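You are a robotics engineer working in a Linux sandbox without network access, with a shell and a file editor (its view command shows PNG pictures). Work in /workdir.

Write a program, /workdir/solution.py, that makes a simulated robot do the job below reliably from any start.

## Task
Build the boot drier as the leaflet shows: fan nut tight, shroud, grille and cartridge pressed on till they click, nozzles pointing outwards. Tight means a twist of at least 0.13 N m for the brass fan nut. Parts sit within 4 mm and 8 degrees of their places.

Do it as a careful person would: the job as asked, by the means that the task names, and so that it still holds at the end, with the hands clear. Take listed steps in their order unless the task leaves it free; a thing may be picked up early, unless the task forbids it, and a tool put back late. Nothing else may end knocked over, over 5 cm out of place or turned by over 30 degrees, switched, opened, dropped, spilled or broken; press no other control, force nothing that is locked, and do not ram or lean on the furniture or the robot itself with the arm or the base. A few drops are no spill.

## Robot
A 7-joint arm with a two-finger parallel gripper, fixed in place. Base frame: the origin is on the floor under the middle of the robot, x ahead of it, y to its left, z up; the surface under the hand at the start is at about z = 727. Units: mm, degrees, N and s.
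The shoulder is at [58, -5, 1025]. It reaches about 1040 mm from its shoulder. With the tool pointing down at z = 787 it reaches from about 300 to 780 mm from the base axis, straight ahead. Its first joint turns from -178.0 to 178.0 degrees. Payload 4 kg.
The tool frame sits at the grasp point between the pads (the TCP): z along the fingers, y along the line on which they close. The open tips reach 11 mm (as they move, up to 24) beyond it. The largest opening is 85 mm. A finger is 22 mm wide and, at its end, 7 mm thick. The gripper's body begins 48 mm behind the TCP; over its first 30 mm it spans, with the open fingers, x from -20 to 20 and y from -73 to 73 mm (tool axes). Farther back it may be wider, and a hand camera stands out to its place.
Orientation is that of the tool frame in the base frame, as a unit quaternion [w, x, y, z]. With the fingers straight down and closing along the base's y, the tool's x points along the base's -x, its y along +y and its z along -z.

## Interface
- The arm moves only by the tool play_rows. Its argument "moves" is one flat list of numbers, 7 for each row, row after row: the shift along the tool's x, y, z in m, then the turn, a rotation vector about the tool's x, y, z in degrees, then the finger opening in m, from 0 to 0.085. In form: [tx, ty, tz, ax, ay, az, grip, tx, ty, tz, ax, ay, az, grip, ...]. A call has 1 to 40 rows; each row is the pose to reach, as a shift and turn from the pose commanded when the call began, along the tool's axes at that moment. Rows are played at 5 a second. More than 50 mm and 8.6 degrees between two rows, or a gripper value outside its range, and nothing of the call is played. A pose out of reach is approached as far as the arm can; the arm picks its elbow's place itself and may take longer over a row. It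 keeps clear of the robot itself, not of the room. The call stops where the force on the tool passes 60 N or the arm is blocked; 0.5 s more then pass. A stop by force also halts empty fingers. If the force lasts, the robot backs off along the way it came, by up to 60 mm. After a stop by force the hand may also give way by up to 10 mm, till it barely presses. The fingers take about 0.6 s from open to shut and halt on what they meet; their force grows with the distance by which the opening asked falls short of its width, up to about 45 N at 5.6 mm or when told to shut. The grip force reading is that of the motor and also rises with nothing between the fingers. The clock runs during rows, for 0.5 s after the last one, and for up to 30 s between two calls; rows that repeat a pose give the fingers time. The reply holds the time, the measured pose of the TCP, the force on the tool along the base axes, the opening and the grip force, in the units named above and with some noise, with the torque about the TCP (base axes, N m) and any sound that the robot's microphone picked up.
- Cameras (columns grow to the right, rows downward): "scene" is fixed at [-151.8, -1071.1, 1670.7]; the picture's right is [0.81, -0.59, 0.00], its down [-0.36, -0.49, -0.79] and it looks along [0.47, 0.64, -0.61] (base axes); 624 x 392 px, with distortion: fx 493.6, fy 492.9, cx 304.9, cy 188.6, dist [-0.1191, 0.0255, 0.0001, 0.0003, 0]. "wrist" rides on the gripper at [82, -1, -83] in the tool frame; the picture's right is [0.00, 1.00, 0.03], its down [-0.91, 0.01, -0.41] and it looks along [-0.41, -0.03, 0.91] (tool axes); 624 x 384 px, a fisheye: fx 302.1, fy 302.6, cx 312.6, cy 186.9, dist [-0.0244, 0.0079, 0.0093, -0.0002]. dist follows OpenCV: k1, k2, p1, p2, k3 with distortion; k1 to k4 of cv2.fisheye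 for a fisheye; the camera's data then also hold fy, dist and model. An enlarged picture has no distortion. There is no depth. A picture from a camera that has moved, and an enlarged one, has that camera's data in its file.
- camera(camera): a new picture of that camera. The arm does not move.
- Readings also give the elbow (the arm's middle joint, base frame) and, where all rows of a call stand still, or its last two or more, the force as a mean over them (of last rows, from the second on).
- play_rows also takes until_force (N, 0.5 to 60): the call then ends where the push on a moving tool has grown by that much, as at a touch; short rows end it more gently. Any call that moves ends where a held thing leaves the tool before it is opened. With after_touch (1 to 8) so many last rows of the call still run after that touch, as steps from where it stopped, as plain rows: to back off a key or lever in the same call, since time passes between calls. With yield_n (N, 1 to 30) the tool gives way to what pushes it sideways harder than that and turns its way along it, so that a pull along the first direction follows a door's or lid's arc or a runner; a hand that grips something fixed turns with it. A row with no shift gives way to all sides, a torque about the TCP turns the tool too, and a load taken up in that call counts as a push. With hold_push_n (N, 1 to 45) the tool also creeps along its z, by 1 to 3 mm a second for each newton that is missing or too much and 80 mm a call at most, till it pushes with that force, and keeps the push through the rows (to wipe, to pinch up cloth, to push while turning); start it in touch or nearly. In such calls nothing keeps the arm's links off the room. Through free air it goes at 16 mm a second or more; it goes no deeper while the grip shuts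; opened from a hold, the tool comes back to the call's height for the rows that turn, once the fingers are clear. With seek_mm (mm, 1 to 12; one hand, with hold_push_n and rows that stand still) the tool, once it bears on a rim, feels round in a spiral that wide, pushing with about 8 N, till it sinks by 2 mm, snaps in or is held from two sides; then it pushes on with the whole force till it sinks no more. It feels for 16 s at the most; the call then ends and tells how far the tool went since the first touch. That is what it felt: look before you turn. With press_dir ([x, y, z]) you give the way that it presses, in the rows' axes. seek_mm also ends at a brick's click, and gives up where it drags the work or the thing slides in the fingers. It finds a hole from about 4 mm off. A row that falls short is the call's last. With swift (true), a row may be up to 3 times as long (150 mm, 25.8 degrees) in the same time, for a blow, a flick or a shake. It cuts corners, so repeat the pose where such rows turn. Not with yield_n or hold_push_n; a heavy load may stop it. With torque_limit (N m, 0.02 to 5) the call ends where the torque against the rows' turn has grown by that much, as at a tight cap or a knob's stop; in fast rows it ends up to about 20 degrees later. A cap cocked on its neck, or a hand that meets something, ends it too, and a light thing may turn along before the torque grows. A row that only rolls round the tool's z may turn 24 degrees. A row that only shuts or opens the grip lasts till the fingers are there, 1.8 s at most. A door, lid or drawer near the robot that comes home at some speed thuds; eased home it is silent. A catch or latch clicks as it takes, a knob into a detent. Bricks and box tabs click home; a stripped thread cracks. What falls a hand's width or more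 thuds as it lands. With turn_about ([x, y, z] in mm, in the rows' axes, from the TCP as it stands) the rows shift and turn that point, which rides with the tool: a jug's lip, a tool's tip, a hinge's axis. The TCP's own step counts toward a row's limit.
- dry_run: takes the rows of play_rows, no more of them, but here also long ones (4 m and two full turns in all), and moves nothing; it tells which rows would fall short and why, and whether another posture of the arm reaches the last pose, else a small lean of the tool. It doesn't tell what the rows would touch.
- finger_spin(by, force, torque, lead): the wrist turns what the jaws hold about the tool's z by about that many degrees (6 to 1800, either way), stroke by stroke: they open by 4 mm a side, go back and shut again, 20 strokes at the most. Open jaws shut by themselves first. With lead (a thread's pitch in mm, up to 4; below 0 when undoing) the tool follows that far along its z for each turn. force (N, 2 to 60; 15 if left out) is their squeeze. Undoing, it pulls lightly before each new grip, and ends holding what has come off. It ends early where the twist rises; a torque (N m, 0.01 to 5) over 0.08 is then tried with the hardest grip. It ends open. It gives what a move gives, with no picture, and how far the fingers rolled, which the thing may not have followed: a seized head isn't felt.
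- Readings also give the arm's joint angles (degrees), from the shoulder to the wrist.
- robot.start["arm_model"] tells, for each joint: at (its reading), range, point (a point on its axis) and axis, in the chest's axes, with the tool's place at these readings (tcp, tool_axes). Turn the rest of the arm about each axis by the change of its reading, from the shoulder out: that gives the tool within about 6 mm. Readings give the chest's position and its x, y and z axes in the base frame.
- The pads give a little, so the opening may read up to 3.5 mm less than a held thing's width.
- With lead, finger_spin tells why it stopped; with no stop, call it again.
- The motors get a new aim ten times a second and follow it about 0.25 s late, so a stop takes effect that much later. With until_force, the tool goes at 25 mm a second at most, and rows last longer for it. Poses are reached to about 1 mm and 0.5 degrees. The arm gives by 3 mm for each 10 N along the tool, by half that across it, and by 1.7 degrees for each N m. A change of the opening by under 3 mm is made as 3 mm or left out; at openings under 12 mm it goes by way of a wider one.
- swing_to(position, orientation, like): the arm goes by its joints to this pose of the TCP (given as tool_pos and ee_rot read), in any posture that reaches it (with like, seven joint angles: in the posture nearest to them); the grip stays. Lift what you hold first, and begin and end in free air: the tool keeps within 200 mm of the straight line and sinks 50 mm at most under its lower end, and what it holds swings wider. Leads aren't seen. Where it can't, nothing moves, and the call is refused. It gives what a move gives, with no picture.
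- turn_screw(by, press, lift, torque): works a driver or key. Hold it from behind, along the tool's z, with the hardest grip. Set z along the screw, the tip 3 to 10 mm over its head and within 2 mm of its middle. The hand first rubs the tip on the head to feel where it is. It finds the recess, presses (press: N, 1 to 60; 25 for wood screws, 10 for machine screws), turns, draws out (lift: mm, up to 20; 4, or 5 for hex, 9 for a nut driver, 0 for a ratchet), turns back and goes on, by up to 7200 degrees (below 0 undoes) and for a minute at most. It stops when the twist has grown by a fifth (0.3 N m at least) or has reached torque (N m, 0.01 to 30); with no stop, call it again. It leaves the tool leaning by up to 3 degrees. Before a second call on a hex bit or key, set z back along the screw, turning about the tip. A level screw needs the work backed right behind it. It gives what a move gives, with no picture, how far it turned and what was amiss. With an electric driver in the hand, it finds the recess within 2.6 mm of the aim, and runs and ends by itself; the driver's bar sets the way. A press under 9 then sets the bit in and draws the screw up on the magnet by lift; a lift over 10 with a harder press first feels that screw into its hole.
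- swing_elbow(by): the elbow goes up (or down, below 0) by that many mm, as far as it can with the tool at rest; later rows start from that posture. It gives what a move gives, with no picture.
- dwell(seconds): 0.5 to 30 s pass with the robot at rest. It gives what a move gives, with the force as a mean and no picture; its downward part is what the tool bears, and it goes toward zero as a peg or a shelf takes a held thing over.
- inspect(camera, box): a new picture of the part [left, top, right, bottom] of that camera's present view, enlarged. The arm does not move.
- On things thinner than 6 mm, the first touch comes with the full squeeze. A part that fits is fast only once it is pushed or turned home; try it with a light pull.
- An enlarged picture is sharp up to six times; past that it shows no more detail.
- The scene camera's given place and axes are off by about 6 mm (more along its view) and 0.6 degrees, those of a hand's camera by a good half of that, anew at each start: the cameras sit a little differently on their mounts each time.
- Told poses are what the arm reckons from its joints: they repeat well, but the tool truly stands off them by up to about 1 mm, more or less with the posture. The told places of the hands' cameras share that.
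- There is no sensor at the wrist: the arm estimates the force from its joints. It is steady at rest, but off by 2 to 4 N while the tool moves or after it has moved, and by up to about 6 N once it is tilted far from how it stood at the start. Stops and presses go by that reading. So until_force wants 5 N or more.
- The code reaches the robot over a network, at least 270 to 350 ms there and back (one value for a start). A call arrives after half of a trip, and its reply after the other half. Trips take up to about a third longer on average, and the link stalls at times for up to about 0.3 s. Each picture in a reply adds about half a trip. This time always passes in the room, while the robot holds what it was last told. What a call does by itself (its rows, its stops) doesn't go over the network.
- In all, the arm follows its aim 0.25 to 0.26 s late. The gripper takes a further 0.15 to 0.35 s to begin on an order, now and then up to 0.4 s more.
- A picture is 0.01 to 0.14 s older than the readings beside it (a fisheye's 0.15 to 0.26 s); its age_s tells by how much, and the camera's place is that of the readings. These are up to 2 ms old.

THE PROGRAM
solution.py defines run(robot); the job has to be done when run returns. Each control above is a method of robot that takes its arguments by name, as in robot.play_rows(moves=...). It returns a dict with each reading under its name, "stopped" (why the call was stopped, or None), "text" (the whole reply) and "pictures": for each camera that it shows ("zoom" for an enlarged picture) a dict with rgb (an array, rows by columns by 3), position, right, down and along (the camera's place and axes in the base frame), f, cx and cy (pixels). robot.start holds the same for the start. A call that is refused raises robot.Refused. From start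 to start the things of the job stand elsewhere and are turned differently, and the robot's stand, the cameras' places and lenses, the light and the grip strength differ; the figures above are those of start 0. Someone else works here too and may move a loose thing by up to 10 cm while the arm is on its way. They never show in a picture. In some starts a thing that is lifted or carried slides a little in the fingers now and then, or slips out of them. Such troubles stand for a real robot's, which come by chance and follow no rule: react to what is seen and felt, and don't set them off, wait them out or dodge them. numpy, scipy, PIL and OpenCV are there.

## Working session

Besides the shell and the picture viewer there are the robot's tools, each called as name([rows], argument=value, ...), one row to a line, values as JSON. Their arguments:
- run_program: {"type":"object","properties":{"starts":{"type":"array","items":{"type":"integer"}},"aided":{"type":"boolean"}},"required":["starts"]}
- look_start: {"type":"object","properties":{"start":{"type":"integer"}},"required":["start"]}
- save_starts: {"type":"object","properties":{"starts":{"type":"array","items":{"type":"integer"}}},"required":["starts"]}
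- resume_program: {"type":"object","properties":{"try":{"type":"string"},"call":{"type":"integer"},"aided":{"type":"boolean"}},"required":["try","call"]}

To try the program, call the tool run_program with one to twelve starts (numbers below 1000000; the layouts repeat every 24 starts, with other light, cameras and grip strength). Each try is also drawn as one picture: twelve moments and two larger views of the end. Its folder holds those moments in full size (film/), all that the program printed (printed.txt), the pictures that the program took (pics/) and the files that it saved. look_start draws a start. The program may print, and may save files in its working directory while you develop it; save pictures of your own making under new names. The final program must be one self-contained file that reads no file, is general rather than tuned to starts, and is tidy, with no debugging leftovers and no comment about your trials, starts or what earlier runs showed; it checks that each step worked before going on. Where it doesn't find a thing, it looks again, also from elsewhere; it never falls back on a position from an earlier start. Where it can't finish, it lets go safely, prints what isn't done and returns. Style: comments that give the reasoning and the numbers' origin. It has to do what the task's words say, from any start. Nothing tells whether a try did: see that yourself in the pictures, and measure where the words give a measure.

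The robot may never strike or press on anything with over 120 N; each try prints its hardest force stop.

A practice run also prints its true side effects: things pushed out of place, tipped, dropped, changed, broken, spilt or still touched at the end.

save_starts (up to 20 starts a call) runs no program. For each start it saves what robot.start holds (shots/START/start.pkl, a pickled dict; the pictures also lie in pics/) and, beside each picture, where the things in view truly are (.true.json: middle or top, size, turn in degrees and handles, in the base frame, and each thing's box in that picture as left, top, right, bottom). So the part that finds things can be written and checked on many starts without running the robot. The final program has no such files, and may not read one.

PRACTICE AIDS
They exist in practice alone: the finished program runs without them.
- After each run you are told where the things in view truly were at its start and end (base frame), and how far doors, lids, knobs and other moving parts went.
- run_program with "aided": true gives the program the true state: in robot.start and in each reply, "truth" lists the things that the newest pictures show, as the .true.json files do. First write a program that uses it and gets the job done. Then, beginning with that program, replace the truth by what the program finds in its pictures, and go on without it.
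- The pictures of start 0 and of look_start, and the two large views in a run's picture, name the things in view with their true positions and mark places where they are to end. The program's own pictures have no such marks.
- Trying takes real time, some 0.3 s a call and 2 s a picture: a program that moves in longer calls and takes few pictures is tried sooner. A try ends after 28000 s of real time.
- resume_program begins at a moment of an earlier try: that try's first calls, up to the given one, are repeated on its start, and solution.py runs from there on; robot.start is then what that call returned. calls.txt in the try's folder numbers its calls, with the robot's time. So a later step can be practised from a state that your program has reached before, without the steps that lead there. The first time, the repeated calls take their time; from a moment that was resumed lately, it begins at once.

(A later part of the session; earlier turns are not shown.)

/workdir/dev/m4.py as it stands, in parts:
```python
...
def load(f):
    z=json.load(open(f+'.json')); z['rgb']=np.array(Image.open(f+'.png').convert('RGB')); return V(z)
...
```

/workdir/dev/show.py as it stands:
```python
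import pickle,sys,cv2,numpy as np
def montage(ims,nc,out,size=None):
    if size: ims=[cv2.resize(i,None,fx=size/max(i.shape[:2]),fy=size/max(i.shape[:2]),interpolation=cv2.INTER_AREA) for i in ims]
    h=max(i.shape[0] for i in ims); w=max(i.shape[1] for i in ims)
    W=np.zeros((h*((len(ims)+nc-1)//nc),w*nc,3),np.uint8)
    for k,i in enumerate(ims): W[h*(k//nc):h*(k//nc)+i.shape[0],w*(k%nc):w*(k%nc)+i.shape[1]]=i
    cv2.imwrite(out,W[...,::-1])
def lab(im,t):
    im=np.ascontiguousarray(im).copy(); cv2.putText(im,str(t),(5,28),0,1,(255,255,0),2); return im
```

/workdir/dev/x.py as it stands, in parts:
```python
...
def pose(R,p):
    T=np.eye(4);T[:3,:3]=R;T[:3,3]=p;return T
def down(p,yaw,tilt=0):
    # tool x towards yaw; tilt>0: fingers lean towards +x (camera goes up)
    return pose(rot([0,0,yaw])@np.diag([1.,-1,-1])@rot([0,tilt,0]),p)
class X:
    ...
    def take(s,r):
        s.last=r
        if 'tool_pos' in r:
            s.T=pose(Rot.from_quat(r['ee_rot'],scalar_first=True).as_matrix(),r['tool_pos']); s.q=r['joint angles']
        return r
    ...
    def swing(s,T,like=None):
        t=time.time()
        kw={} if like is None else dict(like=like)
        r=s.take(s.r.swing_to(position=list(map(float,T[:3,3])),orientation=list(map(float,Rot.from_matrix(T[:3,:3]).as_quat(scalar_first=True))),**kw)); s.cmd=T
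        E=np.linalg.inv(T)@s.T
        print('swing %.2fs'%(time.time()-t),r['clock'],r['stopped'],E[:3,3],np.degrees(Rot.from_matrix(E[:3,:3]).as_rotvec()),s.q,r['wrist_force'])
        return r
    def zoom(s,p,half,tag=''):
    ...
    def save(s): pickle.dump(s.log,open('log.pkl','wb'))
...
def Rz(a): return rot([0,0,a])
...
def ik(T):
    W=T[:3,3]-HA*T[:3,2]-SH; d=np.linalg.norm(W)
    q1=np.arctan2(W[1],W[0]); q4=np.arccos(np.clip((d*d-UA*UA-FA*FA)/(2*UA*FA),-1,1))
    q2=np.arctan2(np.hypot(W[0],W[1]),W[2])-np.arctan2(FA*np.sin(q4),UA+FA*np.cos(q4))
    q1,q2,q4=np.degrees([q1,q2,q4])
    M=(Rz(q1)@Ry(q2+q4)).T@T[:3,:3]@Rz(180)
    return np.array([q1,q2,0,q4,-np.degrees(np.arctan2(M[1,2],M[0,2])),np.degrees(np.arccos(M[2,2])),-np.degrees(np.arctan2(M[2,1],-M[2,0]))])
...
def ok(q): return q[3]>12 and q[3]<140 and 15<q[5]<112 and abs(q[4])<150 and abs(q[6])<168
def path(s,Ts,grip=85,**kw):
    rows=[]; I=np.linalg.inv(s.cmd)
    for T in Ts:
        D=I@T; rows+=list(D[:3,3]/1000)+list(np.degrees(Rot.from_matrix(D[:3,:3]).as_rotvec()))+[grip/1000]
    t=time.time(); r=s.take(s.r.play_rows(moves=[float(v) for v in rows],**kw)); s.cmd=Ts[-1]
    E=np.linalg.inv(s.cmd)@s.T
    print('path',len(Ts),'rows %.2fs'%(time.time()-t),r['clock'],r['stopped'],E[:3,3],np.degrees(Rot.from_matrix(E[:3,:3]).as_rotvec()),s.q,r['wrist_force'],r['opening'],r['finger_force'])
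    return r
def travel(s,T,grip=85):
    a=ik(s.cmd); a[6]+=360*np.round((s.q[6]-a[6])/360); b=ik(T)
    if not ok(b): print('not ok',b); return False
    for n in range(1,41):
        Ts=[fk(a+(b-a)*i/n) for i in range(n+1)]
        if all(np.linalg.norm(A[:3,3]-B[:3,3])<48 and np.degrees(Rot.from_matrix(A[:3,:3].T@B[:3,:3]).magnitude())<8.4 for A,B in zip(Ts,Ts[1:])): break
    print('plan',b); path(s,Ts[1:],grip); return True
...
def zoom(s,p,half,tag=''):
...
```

run_program(starts=[36,37,38,39,40,41,42,43,44,45,46,47], aided=true)

```text
start 36: the program ran to its end; ended at 47 s after 24 calls; force stops 0; side effects: none; picture: runs/008_start36/film.png
truly, at the start (base frame, mm): boot drier base middle [658.0, -88.0, 800.0], turned -77.0 degrees; grey drip dish middle [512.0, 325.0, 760.0], turned 147.0 degrees; long white duct middle [721.0, 130.0, 810.0], turned 156.0 degrees; short yellow duct middle [599.0, 349.0, 788.0], turned -1.0 degrees; orange nozzle middle [744.0, -455.0, 764.0], turned -163.0 degrees; grey drip dish middle [536.0, 136.0, 760.0], turned -70.0 degrees; long white duct middle [674.0, 239.0, 810.0], turned 90.0 degrees; short yellow duct middle [671.0, 380.0, 776.0], turned -10.0 degrees; orange nozzle middle [698.0, -391.0, 769.0], turned -125.0 degrees; grey drip dish middle [433.0, 263.0, 760.0], turned 108.0 degrees; long white duct middle [603.0, 169.0, 810.0], turned 90.0 degrees; orange nozzle middle [500.0, -348.0, 782.0], turned 46.0 degrees; grey drip dish middle [334.0, 176.0, 748.0], turned -79.0 degrees; long white duct middle [604.0, 239.0, 810.0], turned 90.0 degrees; orange nozzle middle [382.0, -369.0, 769.0], turned -5.0 degrees; black fan rotor middle [397.0, -170.0, 765.0], turned 19.0 degrees
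truly, at the end (base frame, mm): boot drier base middle [658.0, -88.0, 800.0], turned -77.0 degrees; grey drip dish middle [512.0, 325.0, 760.0], turned 147.0 degrees; long white duct middle [721.0, 130.0, 810.0], turned 156.0 degrees; short yellow duct middle [599.0, 349.0, 788.0], turned -1.0 degrees; orange nozzle middle [744.0, -455.0, 764.0], turned -163.0 degrees; grey drip dish middle [536.0, 136.0, 760.0], turned -70.0 degrees; long white duct middle [674.0, 239.0, 810.0], turned 90.0 degrees; short yellow duct middle [671.0, 380.0, 776.0], turned -10.0 degrees; orange nozzle middle [698.0, -391.0, 769.0], turned -125.0 degrees; grey drip dish middle [433.0, 263.0, 760.0], turned 108.0 degrees; long white duct middle [603.0, 169.0, 810.0], turned 90.0 degrees; orange nozzle middle [500.0, -348.0, 782.0], turned 46.0 degrees; grey drip dish middle [334.0, 176.0, 748.0], turned -79.0 degrees; long white duct middle [604.0, 239.0, 810.0], turned 90.0 degrees; orange nozzle middle [382.0, -369.0, 769.0], turned -5.0 degrees; black fan rotor middle [397.0, -170.0, 765.0], turned 19.0 degrees

start 37: the program ran to its end; ended at 47 s after 24 calls; force stops 0; side effects: none; picture: runs/008_start37/film.png
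truly, at the start (base frame, mm): boot drier base middle [751.0, -135.0, 792.0], turned -109.0 degrees; grey drip dish middle [564.0, 204.0, 752.0], turned 124.0 degrees; long white duct middle [805.0, 117.0, 790.0], turned -28.0 degrees; short yellow duct middle [654.0, 109.0, 780.0], turned 92.0 degrees; orange nozzle middle [825.0, -408.0, 755.0], turned 73.0 degrees; grey drip dish middle [543.0, 86.0, 752.0], turned -109.0 degrees; long white duct middle [570.0, 294.0, 802.0], turned 25.0 degrees; short yellow duct middle [698.0, 296.0, 780.0], turned -87.0 degrees; orange nozzle middle [663.0, -405.0, 794.0], turned -88.0 degrees; grey drip dish middle [409.0, 248.0, 749.0], turned -13.0 degrees; long white duct middle [720.0, 251.0, 802.0], turned 92.0 degrees; orange nozzle middle [572.0, -444.0, 761.0], turned -152.0 degrees; grey drip dish middle [400.0, 96.0, 748.0], turned 132.0 degrees; long white duct middle [652.0, 179.0, 802.0], turned 92.0 degrees; orange nozzle middle [420.0, -452.0, 756.0], turned -11.0 degrees; black fan rotor middle [590.0, -3.0, 757.0], turned 76.0 degrees
truly, at the end (base frame, mm): boot drier base middle [751.0, -135.0, 792.0], turned -109.0 degrees; grey drip dish middle [564.0, 204.0, 752.0], turned 124.0 degrees; long white duct middle [805.0, 117.0, 790.0], turned -28.0 degrees; short yellow duct middle [654.0, 109.0, 780.0], turned 92.0 degrees; orange nozzle middle [825.0, -408.0, 755.0], turned 73.0 degrees; grey drip dish middle [543.0, 86.0, 752.0], turned -109.0 degrees; long white duct middle [570.0, 294.0, 802.0], turned 25.0 degrees; short yellow duct middle [698.0, 296.0, 780.0], turned -87.0 degrees; orange nozzle middle [663.0, -405.0, 794.0], turned -88.0 degrees; grey drip dish middle [409.0, 248.0, 749.0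], turned -13.0 degrees; long white duct middle [720.0, 251.0, 802.0], turned 92.0 degrees; orange nozzle middle [572.0, -444.0, 761.0], turned -152.0 degrees; grey drip dish middle [400.0, 96.0, 748.0], turned 132.0 degrees; long white duct middle [652.0, 179.0, 802.0], turned 92.0 degrees; orange nozzle middle [420.0, -452.0, 756.0], turned -11.0 degrees; black fan rotor middle [590.0, -3.0, 757.0], turned 76.0 degrees

start 38: the program ran to its end; ended at 44 s after 21 calls; force stops 0; side effects: none; picture: runs/008_start38/film.png
truly, at the start (base frame, mm): boot drier base middle [644.0, -219.0, 798.0], turned -94.0 degrees; grey drip dish middle [594.0, 183.0, 758.0], turned 161.0 degrees; long white duct middle [818.0, 15.0, 796.0], turned -33.0 degrees; short yellow duct middle [669.0, 113.0, 786.0], turned 85.0 degrees; orange nozzle middle [799.0, -447.0, 755.0], turned 161.0 degrees; grey drip dish middle [571.0, 87.0, 758.0], turned 134.0 degrees; long white duct middle [689.0, 233.0, 808.0], turned -35.0 degrees; short yellow duct middle [675.0, 183.0, 786.0], turned 85.0 degrees; orange nozzle middle [617.0, -469.0, 800.0], turned -95.0 degrees; grey drip dish middle [490.0, 193.0, 758.0], turned 50.0 degrees; long white duct middle [663.0, 43.0, 808.0], turned 85.0 degrees; orange nozzle middle [526.0, -533.0, 774.0], turned -118.0 degrees; grey drip dish middle [399.0, 106.0, 752.0], turned 28.0 degrees; long white duct middle [744.0, 177.0, 808.0], turned 85.0 degrees; orange nozzle middle [403.0, -519.0, 767.0], turned 123.0 degrees; black fan rotor middle [479.0, -45.0, 763.0], turned 160.0 degrees
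truly, at the end (base frame, mm): boot drier base middle [644.0, -219.0, 798.0], turned -94.0 degrees; grey drip dish middle [594.0, 183.0, 758.0], turned 161.0 degrees; long white duct middle [818.0, 15.0, 796.0], turned -33.0 degrees; short yellow duct middle [669.0, 113.0, 786.0], turned 85.0 degrees; orange nozzle middle [799.0, -447.0, 755.0], turned 161.0 degrees; grey drip dish middle [571.0, 87.0, 758.0], turned 134.0 degrees; long white duct middle [689.0, 233.0, 808.0], turned -35.0 degrees; short yellow duct middle [675.0, 183.0, 786.0], turned 85.0 degrees; orange nozzle middle [617.0, -469.0, 800.0], turned -95.0 degrees; grey drip dish middle [490.0, 193.0, 758.0], turned 50.0 degrees; long white duct middle [663.0, 43.0, 808.0], turned 85.0 degrees; orange nozzle middle [526.0, -533.0, 774.0], turned -118.0 degrees; grey drip dish middle [399.0, 106.0, 752.0], turned 28.0 degrees; long white duct middle [744.0, 177.0, 808.0], turned 85.0 degrees; orange nozzle middle [403.0, -519.0, 767.0], turned 123.0 degrees; black fan rotor middle [479.0, -45.0, 763.0], turned 160.0 degrees

start 39: the program ran to its end; ended at 45 s after 21 calls; force stops 0; side effects: none; picture: runs/008_start39/film.png
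truly, at the start (base frame, mm): boot drier base middle [669.0, -86.0, 793.0], turned -86.0 degrees; grey drip dish middle [545.0, 307.0, 753.0], turned 37.0 degrees; long white duct middle [739.0, 134.0, 803.0], turned -46.0 degrees; short yellow duct middle [611.0, 470.0, 749.0], turned 30.0 degrees; orange nozzle middle [676.0, -392.0, 762.0], turned -108.0 degrees; grey drip dish middle [568.0, 155.0, 753.0], turned 51.0 degrees; long white duct middle [712.0, 248.0, 803.0], turned 93.0 degrees; short yellow duct middle [551.0, 484.0, 749.0], turned 175.0 degrees; orange nozzle middle [800.0, -399.0, 762.0], turned -1.0 degrees; grey drip dish middle [386.0, 319.0, 749.0], turned -119.0 degrees; long white duct middle [646.0, 174.0, 803.0], turned 93.0 degrees; orange nozzle middle [556.0, -330.0, 771.0], turned 102.0 degrees; grey drip dish middle [464.0, 166.0, 753.0], turned -100.0 degrees; long white duct middle [642.0, 244.0, 803.0], turned 93.0 degrees; orange nozzle middle [472.0, -447.0, 762.0], turned -60.0 degrees; black fan rotor middle [477.0, 42.0, 758.0], turned -12.0 degrees
truly, at the end (base frame, mm): boot drier base middle [669.0, -86.0, 793.0], turned -86.0 degrees; grey drip dish middle [545.0, 307.0, 753.0], turned 37.0 degrees; long white duct middle [739.0, 134.0, 803.0], turned -46.0 degrees; orange nozzle middle [676.0, -392.0, 762.0], turned -108.0 degrees; grey drip dish middle [568.0, 155.0, 753.0], turned 51.0 degrees; long white duct middle [712.0, 248.0, 803.0], turned 93.0 degrees; orange nozzle middle [800.0, -399.0, 762.0], turned -1.0 degrees; grey drip dish middle [386.0, 319.0, 749.0], turned -119.0 degrees; long white duct middle [646.0, 174.0, 803.0], turned 93.0 degrees; orange nozzle middle [556.0, -330.0, 771.0],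 turned 102.0 degrees; grey drip dish middle [464.0, 166.0, 753.0], turned -100.0 degrees; long white duct middle [642.0, 244.0, 803.0], turned 93.0 degrees; orange nozzle middle [472.0, -447.0, 762.0], turned -60.0 degrees; black fan rotor middle [477.0, 42.0, 758.0], turned -12.0 degrees; white air filter middle [422.0, -103.0, 755.0], turned 162.0 degrees; brass fan nut middle [540.0, -4.0, 751.0], turned 125.0 degrees

start 40: the program ran to its end; ended at 44 s after 21 calls; force stops 0; side effects: none; picture: runs/008_start40/film.png
truly, at the start (base frame, mm): boot drier base middle [648.0, -135.0, 790.0], turned -100.0 degrees; grey drip dish middle [547.0, 237.0, 750.0], turned -85.0 degrees; long white duct middle [779.0, 94.0, 800.0], turned 148.0 degrees; short yellow duct middle [666.0, 93.0, 778.0], turned 89.0 degrees; orange nozzle middle [827.0, -427.0, 747.0], turned 107.0 degrees; grey drip dish middle [578.0, 116.0, 750.0], turned 173.0 degrees; long white duct middle [738.0, 232.0, 800.0], turned 89.0 degrees; short yellow duct middle [672.0, 274.0, 778.0], turned -45.0 degrees; orange nozzle middle [647.0, -564.0, 759.0], turned -109.0 degrees; grey drip dish middle [404.0, 254.0, 745.0], turned -142.0 degrees; long white duct middle [737.0, 162.0, 800.0], turned 89.0 degrees; orange nozzle middle [598.0, -435.0, 769.0], turned 46.0 degrees; grey drip dish middle [460.0, 154.0, 750.0], turned -152.0 degrees; long white duct middle [667.0, 163.0, 800.0], turned 89.0 degrees; orange nozzle middle [471.0, -529.0, 759.0], turned -158.0 degrees; black fan rotor middle [503.0, 13.0, 755.0], turned -68.0 degrees
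truly, at the end (base frame, mm): boot drier base middle [648.0, -135.0, 790.0], turned -100.0 degrees; grey drip dish middle [547.0, 237.0, 750.0], turned -85.0 degrees; long white duct middle [779.0, 94.0, 800.0], turned 148.0 degrees; short yellow duct middle [666.0, 93.0, 778.0], turned 89.0 degrees; orange nozzle middle [827.0, -427.0, 747.0], turned 107.0 degrees; grey drip dish middle [578.0, 116.0, 750.0], turned 173.0 degrees; long white duct middle [738.0, 232.0, 800.0], turned 89.0 degrees; short yellow duct middle [672.0, 274.0, 778.0], turned -45.0 degrees; orange nozzle middle [647.0, -564.0, 759.0], turned -109.0 degrees; grey drip dish middle [404.0, 254.0, 745.0], turned -142.0 degrees; long white duct middle [737.0, 162.0, 800.0], turned 89.0 degrees; orange nozzle middle [598.0, -435.0, 769.0], turned 46.0 degrees; grey drip dish middle [460.0, 154.0, 750.0], turned -152.0 degrees; long white duct middle [667.0, 163.0, 800.0], turned 89.0 degrees; orange nozzle middle [471.0, -529.0, 759.0], turned -158.0 degrees; black fan rotor middle [503.0, 13.0, 755.0], turned -68.0 degrees

start 41: the program ran to its end; ended at 49 s after 24 calls; force stops 0; side effects: none; picture: runs/008_start41/film.png
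truly, at the start (base frame, mm): boot drier base middle [687.0, -78.0, 799.0], turned -101.0 degrees; grey drip dish middle [591.0, 362.0, 759.0], turned -107.0 degrees; long white duct middle [802.0, 128.0, 809.0], turned 81.0 degrees; short yellow duct middle [647.0, 294.0, 787.0], turned -36.0 degrees; orange nozzle middle [730.0, -440.0, 768.0], turned -52.0 degrees; grey drip dish middle [625.0, 179.0, 759.0], turned 35.0 degrees; long white duct middle [747.0, 369.0, 809.0], turned -41.0 degrees; short yellow duct middle [651.0, 387.0, 787.0], turned 16.0 degrees; orange nozzle middle [653.0, -325.0, 802.0], turned -96.0 degrees; grey drip dish middle [471.0, 366.0, 755.0], turned 39.0 degrees; long white duct middle [713.0, 185.0, 809.0], turned 175.0 degrees; orange nozzle middle [578.0, -317.0, 802.0], turned -96.0 degrees; grey drip dish middle [451.0, 236.0, 747.0], turned -94.0 degrees; long white duct middle [720.0, 255.0, 809.0], turned 84.0 degrees; orange nozzle middle [402.0, -339.0, 764.0], turned 64.0 degrees; black fan rotor middle [531.0, 93.0, 764.0], turned 4.0 degrees
truly, at the end (base frame, mm): boot drier base middle [687.0, -78.0, 799.0], turned -101.0 degrees; grey drip dish middle [591.0, 362.0, 759.0], turned -107.0 degrees; long white duct middle [802.0, 128.0, 809.0], turned 81.0 degrees; short yellow duct middle [647.0, 294.0, 787.0], turned -36.0 degrees; orange nozzle middle [730.0, -440.0, 768.0], turned -52.0 degrees; grey drip dish middle [625.0, 179.0, 759.0], turned 35.0 degrees; long white duct middle [747.0, 369.0, 809.0], turned -41.0 degrees; short yellow duct middle [651.0, 387.0, 787.0], turned 16.0 degrees; orange nozzle middle [653.0, -325.0, 802.0], turned -96.0 degrees; grey drip dish middle [471.0, 366.0, 755.0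], turned 39.0 degrees; long white duct middle [713.0, 185.0, 809.0], turned 175.0 degrees; orange nozzle middle [578.0, -317.0, 802.0], turned -96.0 degrees; grey drip dish middle [451.0, 236.0, 747.0], turned -94.0 degrees; long white duct middle [720.0, 255.0, 809.0], turned 84.0 degrees; orange nozzle middle [402.0, -339.0, 764.0], turned 64.0 degrees; black fan rotor middle [531.0, 93.0, 764.0], turned 4.0 degrees

start 42: the program ran to its end; ended at 49 s after 24 calls; force stops 0; side effects: none; picture: runs/008_start42/film.png
truly, at the start (base frame, mm): boot drier base middle [634.0, -127.0, 797.0], turned 81.0 degrees; grey drip dish middle [521.0, 278.0, 757.0], turned -20.0 degrees; long white duct middle [769.0, 125.0, 795.0], turned -4.0 degrees; short yellow duct middle [671.0, 320.0, 785.0], turned 30.0 degrees; orange nozzle middle [764.0, -373.0, 754.0], turned -168.0 degrees; grey drip dish middle [540.0, 160.0, 757.0], turned -56.0 degrees; long white duct middle [695.0, 204.0, 807.0], turned 86.0 degrees; short yellow duct middle [620.0, 139.0, 785.0], turned 86.0 degrees; orange nozzle middle [673.0, -497.0, 766.0], turned 6.0 degrees; grey drip dish middle [424.0, 295.0, 757.0], turned 61.0 degrees; long white duct middle [630.0, 279.0, 807.0], turned 86.0 degrees; orange nozzle middle [504.0, -422.0, 766.0], turned 59.0 degrees; grey drip dish middle [441.0, 124.0, 757.0], turned 64.0 degrees; long white duct middle [625.0, 209.0, 807.0], turned 86.0 degrees; orange nozzle middle [386.0, -374.0, 766.0], turned 1.0 degrees; black fan rotor middle [467.0, 38.0, 762.0], turned 46.0 degrees
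truly, at the end (base frame, mm): boot drier base middle [634.0, -127.0, 797.0], turned 81.0 degrees; grey drip dish middle [521.0, 278.0, 757.0], turned -20.0 degrees; long white duct middle [769.0, 125.0, 795.0], turned -4.0 degrees; short yellow duct middle [671.0, 320.0, 785.0], turned 30.0 degrees; orange nozzle middle [764.0, -373.0, 754.0], turned -168.0 degrees; grey drip dish middle [540.0, 160.0, 757.0], turned -56.0 degrees; long white duct middle [695.0, 204.0, 807.0], turned 86.0 degrees; short yellow duct middle [620.0, 139.0, 785.0], turned 86.0 degrees; orange nozzle middle [673.0, -497.0, 766.0], turned 6.0 degrees; grey drip dish middle [424.0, 295.0, 757.0], turned 61.0 degrees; long white duct middle [630.0, 279.0, 807.0], turned 86.0 degrees; orange nozzle middle [504.0, -422.0, 766.0], turned 59.0 degrees; grey drip dish middle [441.0, 124.0, 757.0], turned 64.0 degrees; long white duct middle [625.0, 209.0, 807.0], turned 86.0 degrees; orange nozzle middle [386.0, -374.0, 766.0], turned 1.0 degrees; black fan rotor middle [467.0, 38.0, 762.0], turned 46.0 degrees

start 43: the program ran to its end; ended at 50 s after 24 calls; force stops 0; side effects: none; picture: runs/008_start43/film.png
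truly, at the start (base frame, mm): boot drier base middle [650.0, 29.0, 792.0], turned 106.0 degrees; grey drip dish middle [515.0, 386.0, 752.0], turned 160.0 degrees; long white duct middle [767.0, 280.0, 790.0], turned -143.0 degrees; short yellow duct middle [533.0, 454.0, 780.0], turned 61.0 degrees; orange nozzle middle [809.0, -185.0, 755.0], turned -109.0 degrees; grey drip dish middle [521.0, 273.0, 752.0], turned -119.0 degrees; long white duct middle [664.0, 352.0, 802.0], turned 96.0 degrees; short yellow duct middle [626.0, 472.0, 780.0], turned 93.0 degrees; orange nozzle middle [658.0, -389.0, 756.0], turned -68.0 degrees; grey drip dish middle [339.0, 362.0, 748.0], turned -21.0 degrees; long white duct middle [601.0, 275.0, 802.0], turned 96.0 degrees; orange nozzle middle [574.0, -244.0, 794.0], turned -84.0 degrees; grey drip dish middle [410.0, 221.0, 752.0], turned 91.0 degrees; long white duct middle [594.0, 345.0, 802.0], turned 96.0 degrees; orange nozzle middle [414.0, -342.0, 756.0], turned -3.0 degrees; black fan rotor middle [470.0, 134.0, 757.0], turned -49.0 degrees
truly, at the end (base frame, mm): boot drier base middle [650.0, 29.0, 792.0], turned 106.0 degrees; grey drip dish middle [515.0, 386.0, 752.0], turned 160.0 degrees; long white duct middle [767.0, 280.0, 790.0], turned -143.0 degrees; short yellow duct middle [533.0, 454.0, 780.0], turned 61.0 degrees; orange nozzle middle [809.0, -185.0, 755.0], turned -109.0 degrees; grey drip dish middle [521.0, 273.0, 752.0], turned -119.0 degrees; long white duct middle [664.0, 352.0, 802.0], turned 96.0 degrees; short yellow duct middle [626.0, 472.0, 780.0], turned 93.0 degrees; orange nozzle middle [658.0, -389.0, 756.0], turned -68.0 degrees; grey drip dish middle [339.0, 362.0, 748.0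], turned -21.0 degrees; long white duct middle [601.0, 275.0, 802.0], turned 96.0 degrees; orange nozzle middle [574.0, -244.0, 794.0], turned -84.0 degrees; grey drip dish middle [410.0, 221.0, 752.0], turned 91.0 degrees; long white duct middle [594.0, 345.0, 802.0], turned 96.0 degrees; orange nozzle middle [414.0, -342.0, 756.0], turned -3.0 degrees; black fan rotor middle [470.0, 134.0, 757.0], turned -49.0 degrees

start 44: the program ran to its end; ended at 51 s after 24 calls; force stops 0; side effects: none; picture: runs/008_start44/film.png
truly, at the start (base frame, mm): boot drier base middle [672.0, -196.0, 794.0], turned -3.0 degrees; grey drip dish middle [541.0, 226.0, 756.0], turned 157.0 degrees; long white duct middle [625.0, 9.0, 806.0], turned -144.0 degrees; short yellow duct middle [674.0, 347.0, 772.0], turned 134.0 degrees; orange nozzle middle [686.0, -382.0, 798.0], turned -91.0 degrees; grey drip dish middle [543.0, 109.0, 756.0], turned 83.0 degrees; long white duct middle [693.0, 202.0, 806.0], turned 89.0 degrees; short yellow duct middle [632.0, 414.0, 752.0], turned -103.0 degrees; orange nozzle middle [611.0, -381.0, 798.0], turned -91.0 degrees; grey drip dish middle [414.0, 285.0, 756.0], turned -148.0 degrees; long white duct middle [622.0, 133.0, 806.0], turned 89.0 degrees; orange nozzle middle [621.0, -503.0, 765.0], turned -90.0 degrees; grey drip dish middle [425.0, 103.0, 756.0], turned 177.0 degrees; long white duct middle [623.0, 203.0, 806.0], turned 89.0 degrees; orange nozzle middle [417.0, -476.0, 765.0], turned 120.0 degrees; black fan rotor middle [538.0, 2.0, 761.0], turned 127.0 degrees
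truly, at the end (base frame, mm): boot drier base middle [672.0, -196.0, 794.0], turned -3.0 degrees; grey drip dish middle [541.0, 226.0, 756.0], turned 157.0 degrees; long white duct middle [625.0, 9.0, 806.0], turned -144.0 degrees; short yellow duct middle [674.0, 347.0, 772.0], turned 134.0 degrees; orange nozzle middle [686.0, -382.0, 798.0], turned -91.0 degrees; grey drip dish middle [543.0, 109.0, 756.0], turned 83.0 degrees; long white duct middle [693.0, 202.0, 806.0], turned 89.0 degrees; short yellow duct middle [632.0, 414.0, 752.0], turned -103.0 degrees; orange nozzle middle [611.0, -381.0, 798.0], turned -91.0 degrees; grey drip dish middle [414.0, 285.0, 756.0], turned -148.0 degrees; long white duct middle [622.0, 133.0, 806.0], turned 89.0 degrees; orange nozzle middle [621.0, -503.0, 765.0], turned -90.0 degrees; grey drip dish middle [425.0, 103.0, 756.0], turned 177.0 degrees; long white duct middle [623.0, 203.0, 806.0], turned 89.0 degrees; orange nozzle middle [417.0, -476.0, 765.0], turned 120.0 degrees; black fan rotor middle [538.0, 2.0, 761.0], turned 127.0 degrees

start 45: the program ran to its end; ended at 45 s after 21 calls; force stops 0; side effects: none; picture: runs/008_start45/film.png
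truly, at the start (base frame, mm): boot drier base middle [653.0, 21.0, 796.0], turned 49.0 degrees; grey drip dish middle [493.0, 350.0, 756.0], turned 103.0 degrees; long white duct middle [662.0, 249.0, 806.0], turned 93.0 degrees; short yellow duct middle [585.0, 385.0, 784.0], turned 93.0 degrees; orange nozzle middle [778.0, -269.0, 757.0], turned 105.0 degrees; grey drip dish middle [519.0, 227.0, 756.0], turned 13.0 degrees; long white duct middle [655.0, 389.0, 806.0], turned 93.0 degrees; short yellow duct middle [659.0, 319.0, 784.0], turned 93.0 degrees; orange nozzle middle [617.0, -265.0, 799.0], turned 127.0 degrees; grey drip dish middle [321.0, 318.0, 751.0], turned -49.0 degrees; long white duct middle [592.0, 246.0, 806.0], turned 93.0 degrees; orange nozzle middle [366.0, -324.0, 760.0], turned 69.0 degrees; grey drip dish middle [428.0, 228.0, 756.0], turned 85.0 degrees; long white duct middle [629.0, 522.0, 752.0], turned 172.0 degrees; orange nozzle middle [531.0, -310.0, 765.0], turned 42.0 degrees; black fan rotor middle [444.0, 129.0, 761.0], turned 42.0 degrees
truly, at the end (base frame, mm): boot drier base middle [653.0, 21.0, 796.0], turned 49.0 degrees; grey drip dish middle [493.0, 350.0, 756.0], turned 103.0 degrees; long white duct middle [662.0, 249.0, 806.0], turned 93.0 degrees; short yellow duct middle [585.0, 385.0, 784.0], turned 93.0 degrees; orange nozzle middle [778.0, -269.0, 757.0], turned 105.0 degrees; grey drip dish middle [519.0, 227.0, 756.0], turned 13.0 degrees; long white duct middle [655.0, 389.0, 806.0], turned 93.0 degrees; short yellow duct middle [659.0, 319.0, 784.0], turned 93.0 degrees; orange nozzle middle [617.0, -265.0, 799.0], turned 127.0 degrees; grey drip dish middle [321.0, 318.0, 751.0], turned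 -49.0 degrees; long white duct middle [592.0, 246.0, 806.0], turned 93.0 degrees; orange nozzle middle [366.0, -324.0, 760.0], turned 69.0 degrees; grey drip dish middle [428.0, 228.0, 756.0], turned 85.0 degrees; long white duct middle [629.0, 522.0, 752.0], turned 172.0 degrees; orange nozzle middle [531.0, -310.0, 765.0], turned 42.0 degrees; black fan rotor middle [444.0, 129.0, 761.0], turned 42.0 degrees

start 46: the program ran to its end; ended at 47 s after 24 calls; force stops 0; side effects: none; picture: runs/008_start46/film.png
truly, at the start (base frame, mm): boot drier base middle [667.0, 42.0, 790.0], turned -94.0 degrees; grey drip dish middle [501.0, 456.0, 750.0], turned -150.0 degrees; long white duct middle [676.0, 256.0, 800.0], turned -149.0 degrees; short yellow duct middle [570.0, 382.0, 778.0], turned 151.0 degrees; orange nozzle middle [810.0, -232.0, 755.0], turned 78.0 degrees; grey drip dish middle [551.0, 266.0, 750.0], turned -92.0 degrees; long white duct middle [693.0, 371.0, 800.0], turned 94.0 degrees; short yellow duct middle [618.0, 435.0, 778.0], turned 94.0 degrees; orange nozzle middle [663.0, -217.0, 792.0], turned -86.0 degrees; grey drip dish middle [405.0, 376.0, 750.0], turned -64.0 degrees; long white duct middle [629.0, 296.0, 800.0], turned 94.0 degrees; orange nozzle middle [610.0, -312.0, 759.0], turned -171.0 degrees; grey drip dish middle [445.0, 281.0, 750.0], turned 105.0 degrees; long white duct middle [644.0, 490.0, 800.0], turned -164.0 degrees; orange nozzle middle [458.0, -329.0, 759.0], turned 44.0 degrees; black fan rotor middle [464.0, 185.0, 755.0], turned -136.0 degrees
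truly, at the end (base frame, mm): boot drier base middle [667.0, 42.0, 790.0], turned -94.0 degrees; grey drip dish middle [501.0, 456.0, 750.0], turned -150.0 degrees; long white duct middle [676.0, 256.0, 800.0], turned -149.0 degrees; short yellow duct middle [570.0, 382.0, 778.0], turned 151.0 degrees; orange nozzle middle [810.0, -232.0, 755.0], turned 78.0 degrees; grey drip dish middle [551.0, 266.0, 750.0], turned -92.0 degrees; long white duct middle [693.0, 371.0, 800.0], turned 94.0 degrees; short yellow duct middle [618.0, 435.0, 778.0], turned 94.0 degrees; orange nozzle middle [663.0, -217.0, 792.0], turned -86.0 degrees; grey drip dish middle [405.0, 376.0, 750.0], turned -64.0 degrees; long white duct middle [629.0, 296.0, 800.0], turned 94.0 degrees; orange nozzle middle [610.0, -312.0, 759.0], turned -171.0 degrees; grey drip dish middle [445.0, 281.0, 750.0], turned 105.0 degrees; long white duct middle [644.0, 490.0, 800.0], turned -164.0 degrees; orange nozzle middle [458.0, -329.0, 759.0], turned 44.0 degrees; black fan rotor middle [464.0, 185.0, 755.0], turned -136.0 degrees

start 47: the program ran to its end; ended at 45 s after 21 calls; force stops 0; side effects: none; picture: runs/008_start47/film.png
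truly, at the start (base frame, mm): boot drier base middle [619.0, -68.0, 799.0], turned -95.0 degrees; grey drip dish middle [469.0, 273.0, 759.0], turned 112.0 degrees; long white duct middle [642.0, 158.0, 809.0], turned 96.0 degrees; short yellow duct middle [523.0, 329.0, 787.0], turned -147.0 degrees; orange nozzle middle [789.0, -344.0, 762.0], turned -169.0 degrees; grey drip dish middle [495.0, 116.0, 759.0], turned 128.0 degrees; long white duct middle [634.0, 227.0, 809.0], turned 96.0 degrees; short yellow duct middle [556.0, 289.0, 787.0], turned 96.0 degrees; orange nozzle middle [625.0, -362.0, 802.0], turned -84.0 degrees; grey drip dish middle [377.0, 253.0, 759.0], turned 117.0 degrees; long white duct middle [572.0, 150.0, 809.0], turned 96.0 degrees; orange nozzle middle [537.0, -333.0, 777.0], turned 98.0 degrees; grey drip dish middle [381.0, 111.0, 759.0], turned 128.0 degrees; long white duct middle [564.0, 220.0, 809.0], turned 96.0 degrees; orange nozzle middle [663.0, -461.0, 768.0], turned -121.0 degrees; black fan rotor middle [424.0, -49.0, 764.0], turned 12.0 degrees
truly, at the end (base frame, mm): boot drier base middle [619.0, -68.0, 799.0], turned -95.0 degrees; grey drip dish middle [469.0, 273.0, 759.0], turned 112.0 degrees; long white duct middle [642.0, 158.0, 809.0], turned 96.0 degrees; short yellow duct middle [523.0, 329.0, 787.0], turned -147.0 degrees; orange nozzle middle [789.0, -344.0, 762.0], turned -169.0 degrees; grey drip dish middle [495.0, 116.0, 759.0], turned 128.0 degrees; long white duct middle [634.0, 227.0, 809.0], turned 96.0 degrees; short yellow duct middle [556.0, 289.0, 787.0], turned 96.0 degrees; orange nozzle middle [625.0, -362.0, 802.0], turned -84.0 degrees; grey drip dish middle [377.0, 253.0,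 759.0], turned 117.0 degrees; long white duct middle [572.0, 150.0, 809.0], turned 96.0 degrees; orange nozzle middle [537.0, -333.0, 777.0], turned 98.0 degrees; grey drip dish middle [381.0, 111.0, 759.0], turned 128.0 degrees; long white duct middle [564.0, 220.0, 809.0], turned 96.0 degrees; orange nozzle middle [663.0, -461.0, 768.0], turned -121.0 degrees; black fan rotor middle [424.0, -49.0, 764.0], turned 12.0 degrees
```

```bash
cd /workdir/dev; cat > data.py <<'EOF'
import pickle,glob
def folder(s): return glob.glob('/workdir/runs/00[78]_start%d'%s)[0]
def log(s): return pickle.load(open(folder(s)+'/log.pkl','rb'))
def start(s): return pickle.load(open(folder(s)+'/start.pkl','rb'))
def truth(s):
    out={}
    for ts in [start(s)['truth']]+[l[3]['truth'] or [] for l in log(s)]:
        for t in ts:
            if not any(k[0]==t['name'] and max(abs(a-b) for a,b in zip(k[1],t['centre']))<15 for k in out): out[t['name'],tuple(t['centre'])]=t
    return list(out.values())
EOF
python3 - <<'EOF'
from data import *
from show import *
import collections
C=collections.Counter()
for s in range(24,48):
    for t in truth(s): C[t['name'],tuple(t['size'])]+=1
for k,v in C.items(): print(k,v)
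ims=[]
for s in (26,29,37):
    ims+=[lab(l[3]['rgb'],s) for l in log(s)[:5]]
montage(ims,5,'/workdir/v/a.png',390)
EOF
```

```text
('boot drier base', (310.0, 170.0, 96.0)) 24
('grey drip dish', (84.0, 58.0, 16.0)) 96
('long white duct', (32.0, 32.0, 116.0)) 96
('short yellow duct', (32.0, 32.0, 72.0)) 48
('orange nozzle', (83.0, 34.0, 102.0)) 96
('black fan rotor', (48.0, 48.0, 26.0)) 24
```

View /workdir/v/a.png

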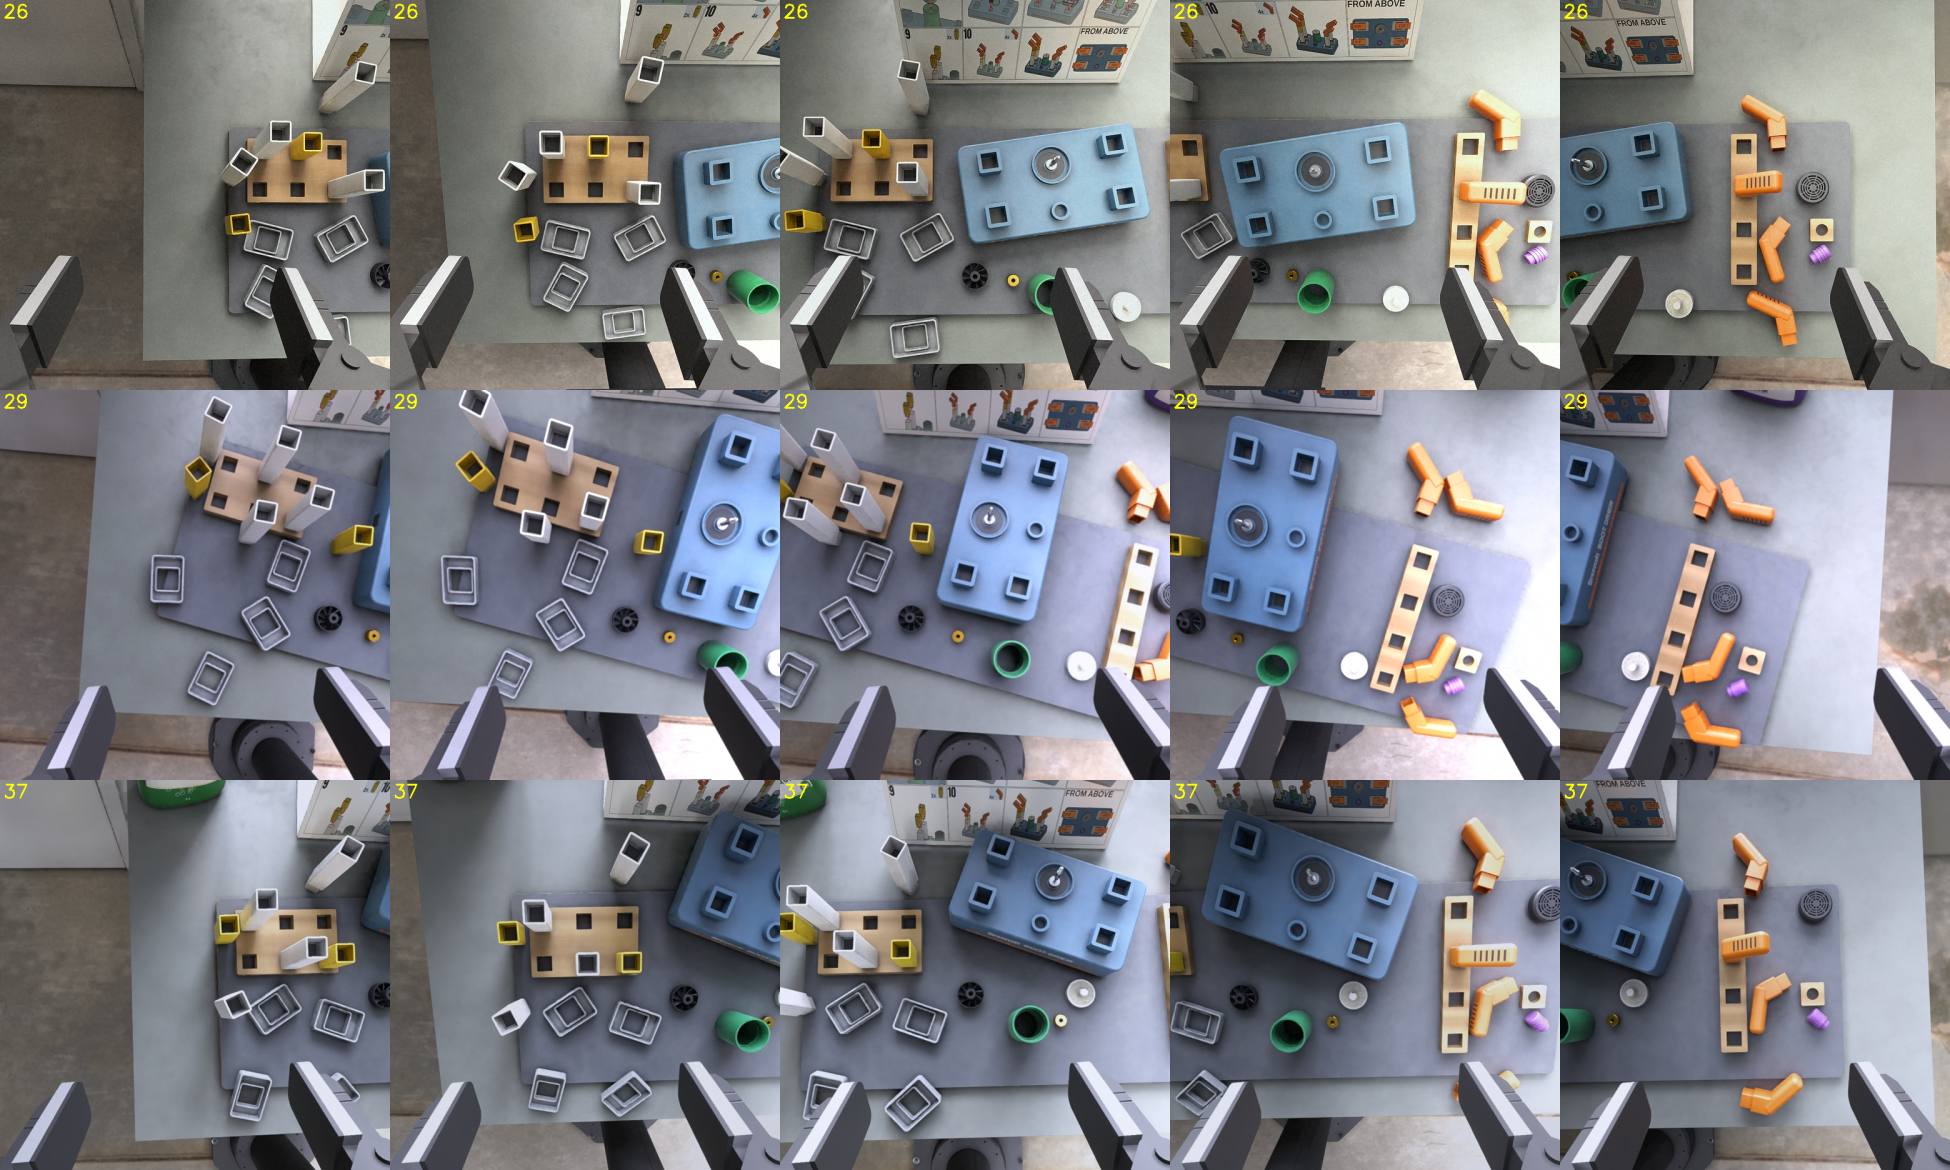

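```bash
cd /workdir; cat >> dev/x.py <<'EOF'
def say(s,r,tag=''):
    t=[l for l in r['text'].split('\n') if not l.startswith(('clock','tool_pos','ee_rot','wrist_force','ft_t','opening','finger_f','joint','elbow','chest'))]
    print('  >',tag,r['clock'],r['tool_pos'],'F',r['wrist_force'],'M',r['ft_torque'],'op',r['opening'],r['finger_force'],r['stopped'],t,[k for k in r if k not in ('stopped','text','clock','tool_pos','ee_rot','wrist_force','ft_torque','opening','finger_force','joint angles','elbow','chest position','chest axes','pictures','taken')])
    return r
def line(s,T,grip,step=20,hold=0,tag='',**kw):
    D=np.linalg.inv(s.cmd)@T; rv=np.degrees(Rot.from_matrix(D[:3,:3]).as_rotvec())
    n=int(max(1,np.ceil(np.linalg.norm(D[:3,3])/step),np.ceil(np.linalg.norm(rv)/8))); rows=[]
    for i in list(range(1,n+1))+[n]*hold: rows+=list(D[:3,3]*i/n/1000)+list(rv*i/n)+[grip/1000]
    r=s.take(s.r.play_rows(moves=[float(v) for v in rows],**kw)); s.cmd=s.T.copy() if (r['stopped'] or 'hold_push_n' in kw) else T
    return say(s,r,tag)
def aim(x,eye,p,yaw):
    along=np.array(p,float)-eye; along/=np.linalg.norm(along)
    up=np.array([np.cos(np.radians(yaw)),np.sin(np.radians(yaw)),0]); right=np.cross(along,up); right/=np.linalg.norm(right)
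    return pose(np.c_[right,np.cross(along,right),along],eye)@np.linalg.inv(x.cam)
def szoom(s,p,half,tag='scene'):
    w=s.r.start['pictures']['scene']; c=np.c_[w['right'],w['down'],w['along']].T@(np.array(p)-w['position'])
    K=np.array([[w['f'],0,w['cx']],[0,w['fy'],w['cy']],[0,0,1]])
    u=cv2.projectPoints(c[None,None],np.zeros(3),np.zeros(3),K,np.array(w['dist']))[0].ravel(); h=w['f']*half/c[2]
    box=[int(max(0,u[0]-h*1.6)),int(max(0,u[1]-h)),int(min(624,u[0]+h*1.6)),int(min(392,u[1]+h))]
    s.log.append((tag,s.T.copy(),s.last['opening'],s.r.inspect(camera='scene',box=box)['pictures']['zoom']))
X.say=say; X.line=line; X.aim=aim; X.szoom=szoom
EOF
cat > solution.py <<'EOF'
import sys; sys.path.insert(0,'/workdir/dev')
from x import *
import contextlib
def run(robot):
 x=X(robot)
 with contextlib.redirect_stdout(open('out.txt','w')):
  try:
    P=np.array([450,-450,1150.]); v=P-robot.start['pictures']['scene']['position']; v/=np.linalg.norm(v)
    z=np.cross(v,[0,0,1]); z/=np.linalg.norm(z); d=np.cross(v,z); z=z*np.cos(.5)+d*np.sin(.5)
    T=pose(np.c_[v,np.cross(z,v),z],P); x.swing(T,like=list(map(float,ik(T))))
    for g in (85,60,30,0):
        x.line(T,g,hold=3); x.szoom(P-z*70,130,'gx'); x.zoom(P,75,'gw')
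    T=T@pose(Rz(90),[0,0,0])
    if T[2,0]<0: T=T@pose(Rz(180),[0,0,0])
    x.swing(T,like=list(map(float,ik(T)))); x.szoom(P-z*140,170,'gy')
    T=down([450,-400,1000],-160,0); x.swing(T,like=list(map(float,ik(T)))); x.line(T,85)
    for tag,p,h,eyes in (('nozzle',[343,-449,756],68,((0,0,260),(-150,60,210),(120,100,210),(-30,-150,210))),('cart',[435,-578,752],32,((-20,30,240),(-160,40,190),(100,110,230),(-110,-80,200))),('grille',[576,-586,750],42,((-60,60,240),(-190,-10,190),(-10,150,230)))):
        for e in eyes:
            c=[(abs(ik(T)[6]-x.q[6])-300*(-T[2,2]),i,T) for i,T in enumerate([x.aim(np.add(p,e),p,yaw) for yaw in range(0,360,20)]) if ok(ik(T)) and T[2,3]>880]
            if c and x.travel(min(c)[2]): x.take(robot.dwell(seconds=.5)); x.zoom(p,h,tag)
    x.travel(down([430,-300,1000],-60))
    B=pose(Rz(-95.1),[601.6,-201.4,739.3]); S=(B@[0,28,0,1])[:3]; Z=739.3
    def pick(p,z,op,yaw):
        x.travel(down([p[0],p[1],930],yaw),op); x.line(down([p[0],p[1],z],yaw),op,30,2,'down'); x.line(x.cmd,0,tag='shut'); x.line(down([p[0],p[1],930],yaw),0,30,2,'up'); x.zoom(x.T[:3,3]-[0,0,20],60,'held')
    def over(z,yaw=0):
        x.travel(down([S[0],S[1],940],yaw),0); x.line(down([S[0],S[1],z],yaw),0,20,3,'over'); x.say(x.take(robot.dwell(seconds=1)),'dwell'); x.zoom(x.T[:3,3]-[0,0,35],60,'over')
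    pick([409,-133.2],Z+25,62,0)
    over(Z+96+25+4)
    x.line(down([S[0],S[1],Z+60+25-3],0),0,3,0,'insert',until_force=8); x.szoom(S+[0,0,80],60)
    x.line(x.cmd,0,hold=3,tag='still')
    x.line(x.cmd,0,hold=3,tag='seek',hold_push_n=10,seek_mm=3); x.szoom(S+[0,0,80],60)
    x.line(x.cmd,0,hold=3,tag='still')
    x.line(x.cmd,62,tag='open'); x.line(down([S[0],S[1],930],0),62,30,2); x.zoom(S+[0,0,80],50,'after')
    pick([476.6,-161.7],Z+28,34,40)
    over(Z+96+28+4)
    x.line(down([S[0],S[1],Z+86+28],0),0,1.5,0,'insert',until_force=6); x.szoom(S+[0,0,80],60)
    x.line(x.cmd,0,hold=3,tag='still')
    for i in range(3):
        r=x.say(x.take(robot.finger_spin(by=1800,force=15,torque=0.2,lead=1)),'spin'); x.cmd=x.T.copy(); print(x.q); x.szoom(S+[0,0,80],60)
    x.line(down([S[0],S[1],930],0),34,30,2); x.zoom(S+[0,0,80],50,'after')
  finally: x.save(); sys.stdout.flush()
EOF
```

```text
(no output)
```

run_program(starts=[0])

```text
start 0: the program ran to its end; ended at 351 s after 89 calls; force stops 0; side effects: none; picture: runs/009_start0/film.png
truly, at the start (base frame, mm): boot drier base middle [602.0, -201.0, 787.0], turned -95.0 degrees; grey drip dish middle [500.0, 166.0, 747.0], turned -141.0 degrees; long white duct middle [759.0, 21.0, 785.0], turned 178.0 degrees; short yellow duct middle [550.0, 351.0, 743.0], turned 87.0 degrees; orange nozzle middle [649.0, -565.0, 756.0], turned -159.0 degrees; grey drip dish middle [516.0, 15.0, 747.0], turned -136.0 degrees; long white duct middle [671.0, 111.0, 797.0], turned 87.0 degrees; short yellow duct middle [609.0, 236.0, 775.0], turned -38.0 degrees; orange nozzle middle [519.0, -508.0, 756.0], turned -138.0 degrees; grey drip dish middle [373.0, 225.0, 746.0], turned -131.0 degrees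; long white duct middle [598.0, 45.0, 797.0], turned 87.0 degrees; orange nozzle middle [491.0, -465.0, 789.0], turned -93.0 degrees; grey drip dish middle [378.0, 80.0, 747.0], turned 64.0 degrees; long white duct middle [601.0, 115.0, 797.0], turned 87.0 degrees; orange nozzle middle [343.0, -449.0, 756.0], turned 125.0 degrees; black fan rotor middle [409.0, -133.0, 752.0], turned -113.0 degrees
truly, at the end (base frame, mm): boot drier base middle [601.0, -201.0, 787.0], turned -95.0 degrees; grey drip dish middle [500.0, 166.0, 747.0], turned -141.0 degrees; long white duct middle [759.0, 21.0, 785.0], turned 178.0 degrees; short yellow duct middle [550.0, 351.0, 743.0], turned 87.0 degrees; orange nozzle middle [649.0, -565.0, 756.0], turned -159.0 degrees; grey drip dish middle [516.0, 15.0, 747.0], turned -136.0 degrees; long white duct middle [671.0, 111.0, 797.0], turned 87.0 degrees; short yellow duct middle [609.0, 236.0, 775.0], turned -38.0 degrees; orange nozzle middle [519.0, -508.0, 756.0], turned -138.0 degrees; grey drip dish middle [372.0, 225.0, 746.0], turned -130.0 degrees; long white duct middle [598.0, 45.0, 797.0], turned 87.0 degrees; orange nozzle middle [491.0, -465.0, 789.0], turned -93.0 degrees; grey drip dish middle [378.0, 80.0, 747.0], turned 64.0 degrees; long white duct middle [601.0, 115.0, 797.0], turned 87.0 degrees; orange nozzle middle [343.0, -449.0, 756.0], turned 125.0 degrees; black fan rotor middle [629.0, -203.0, 811.0], turned -113.0 degrees
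```

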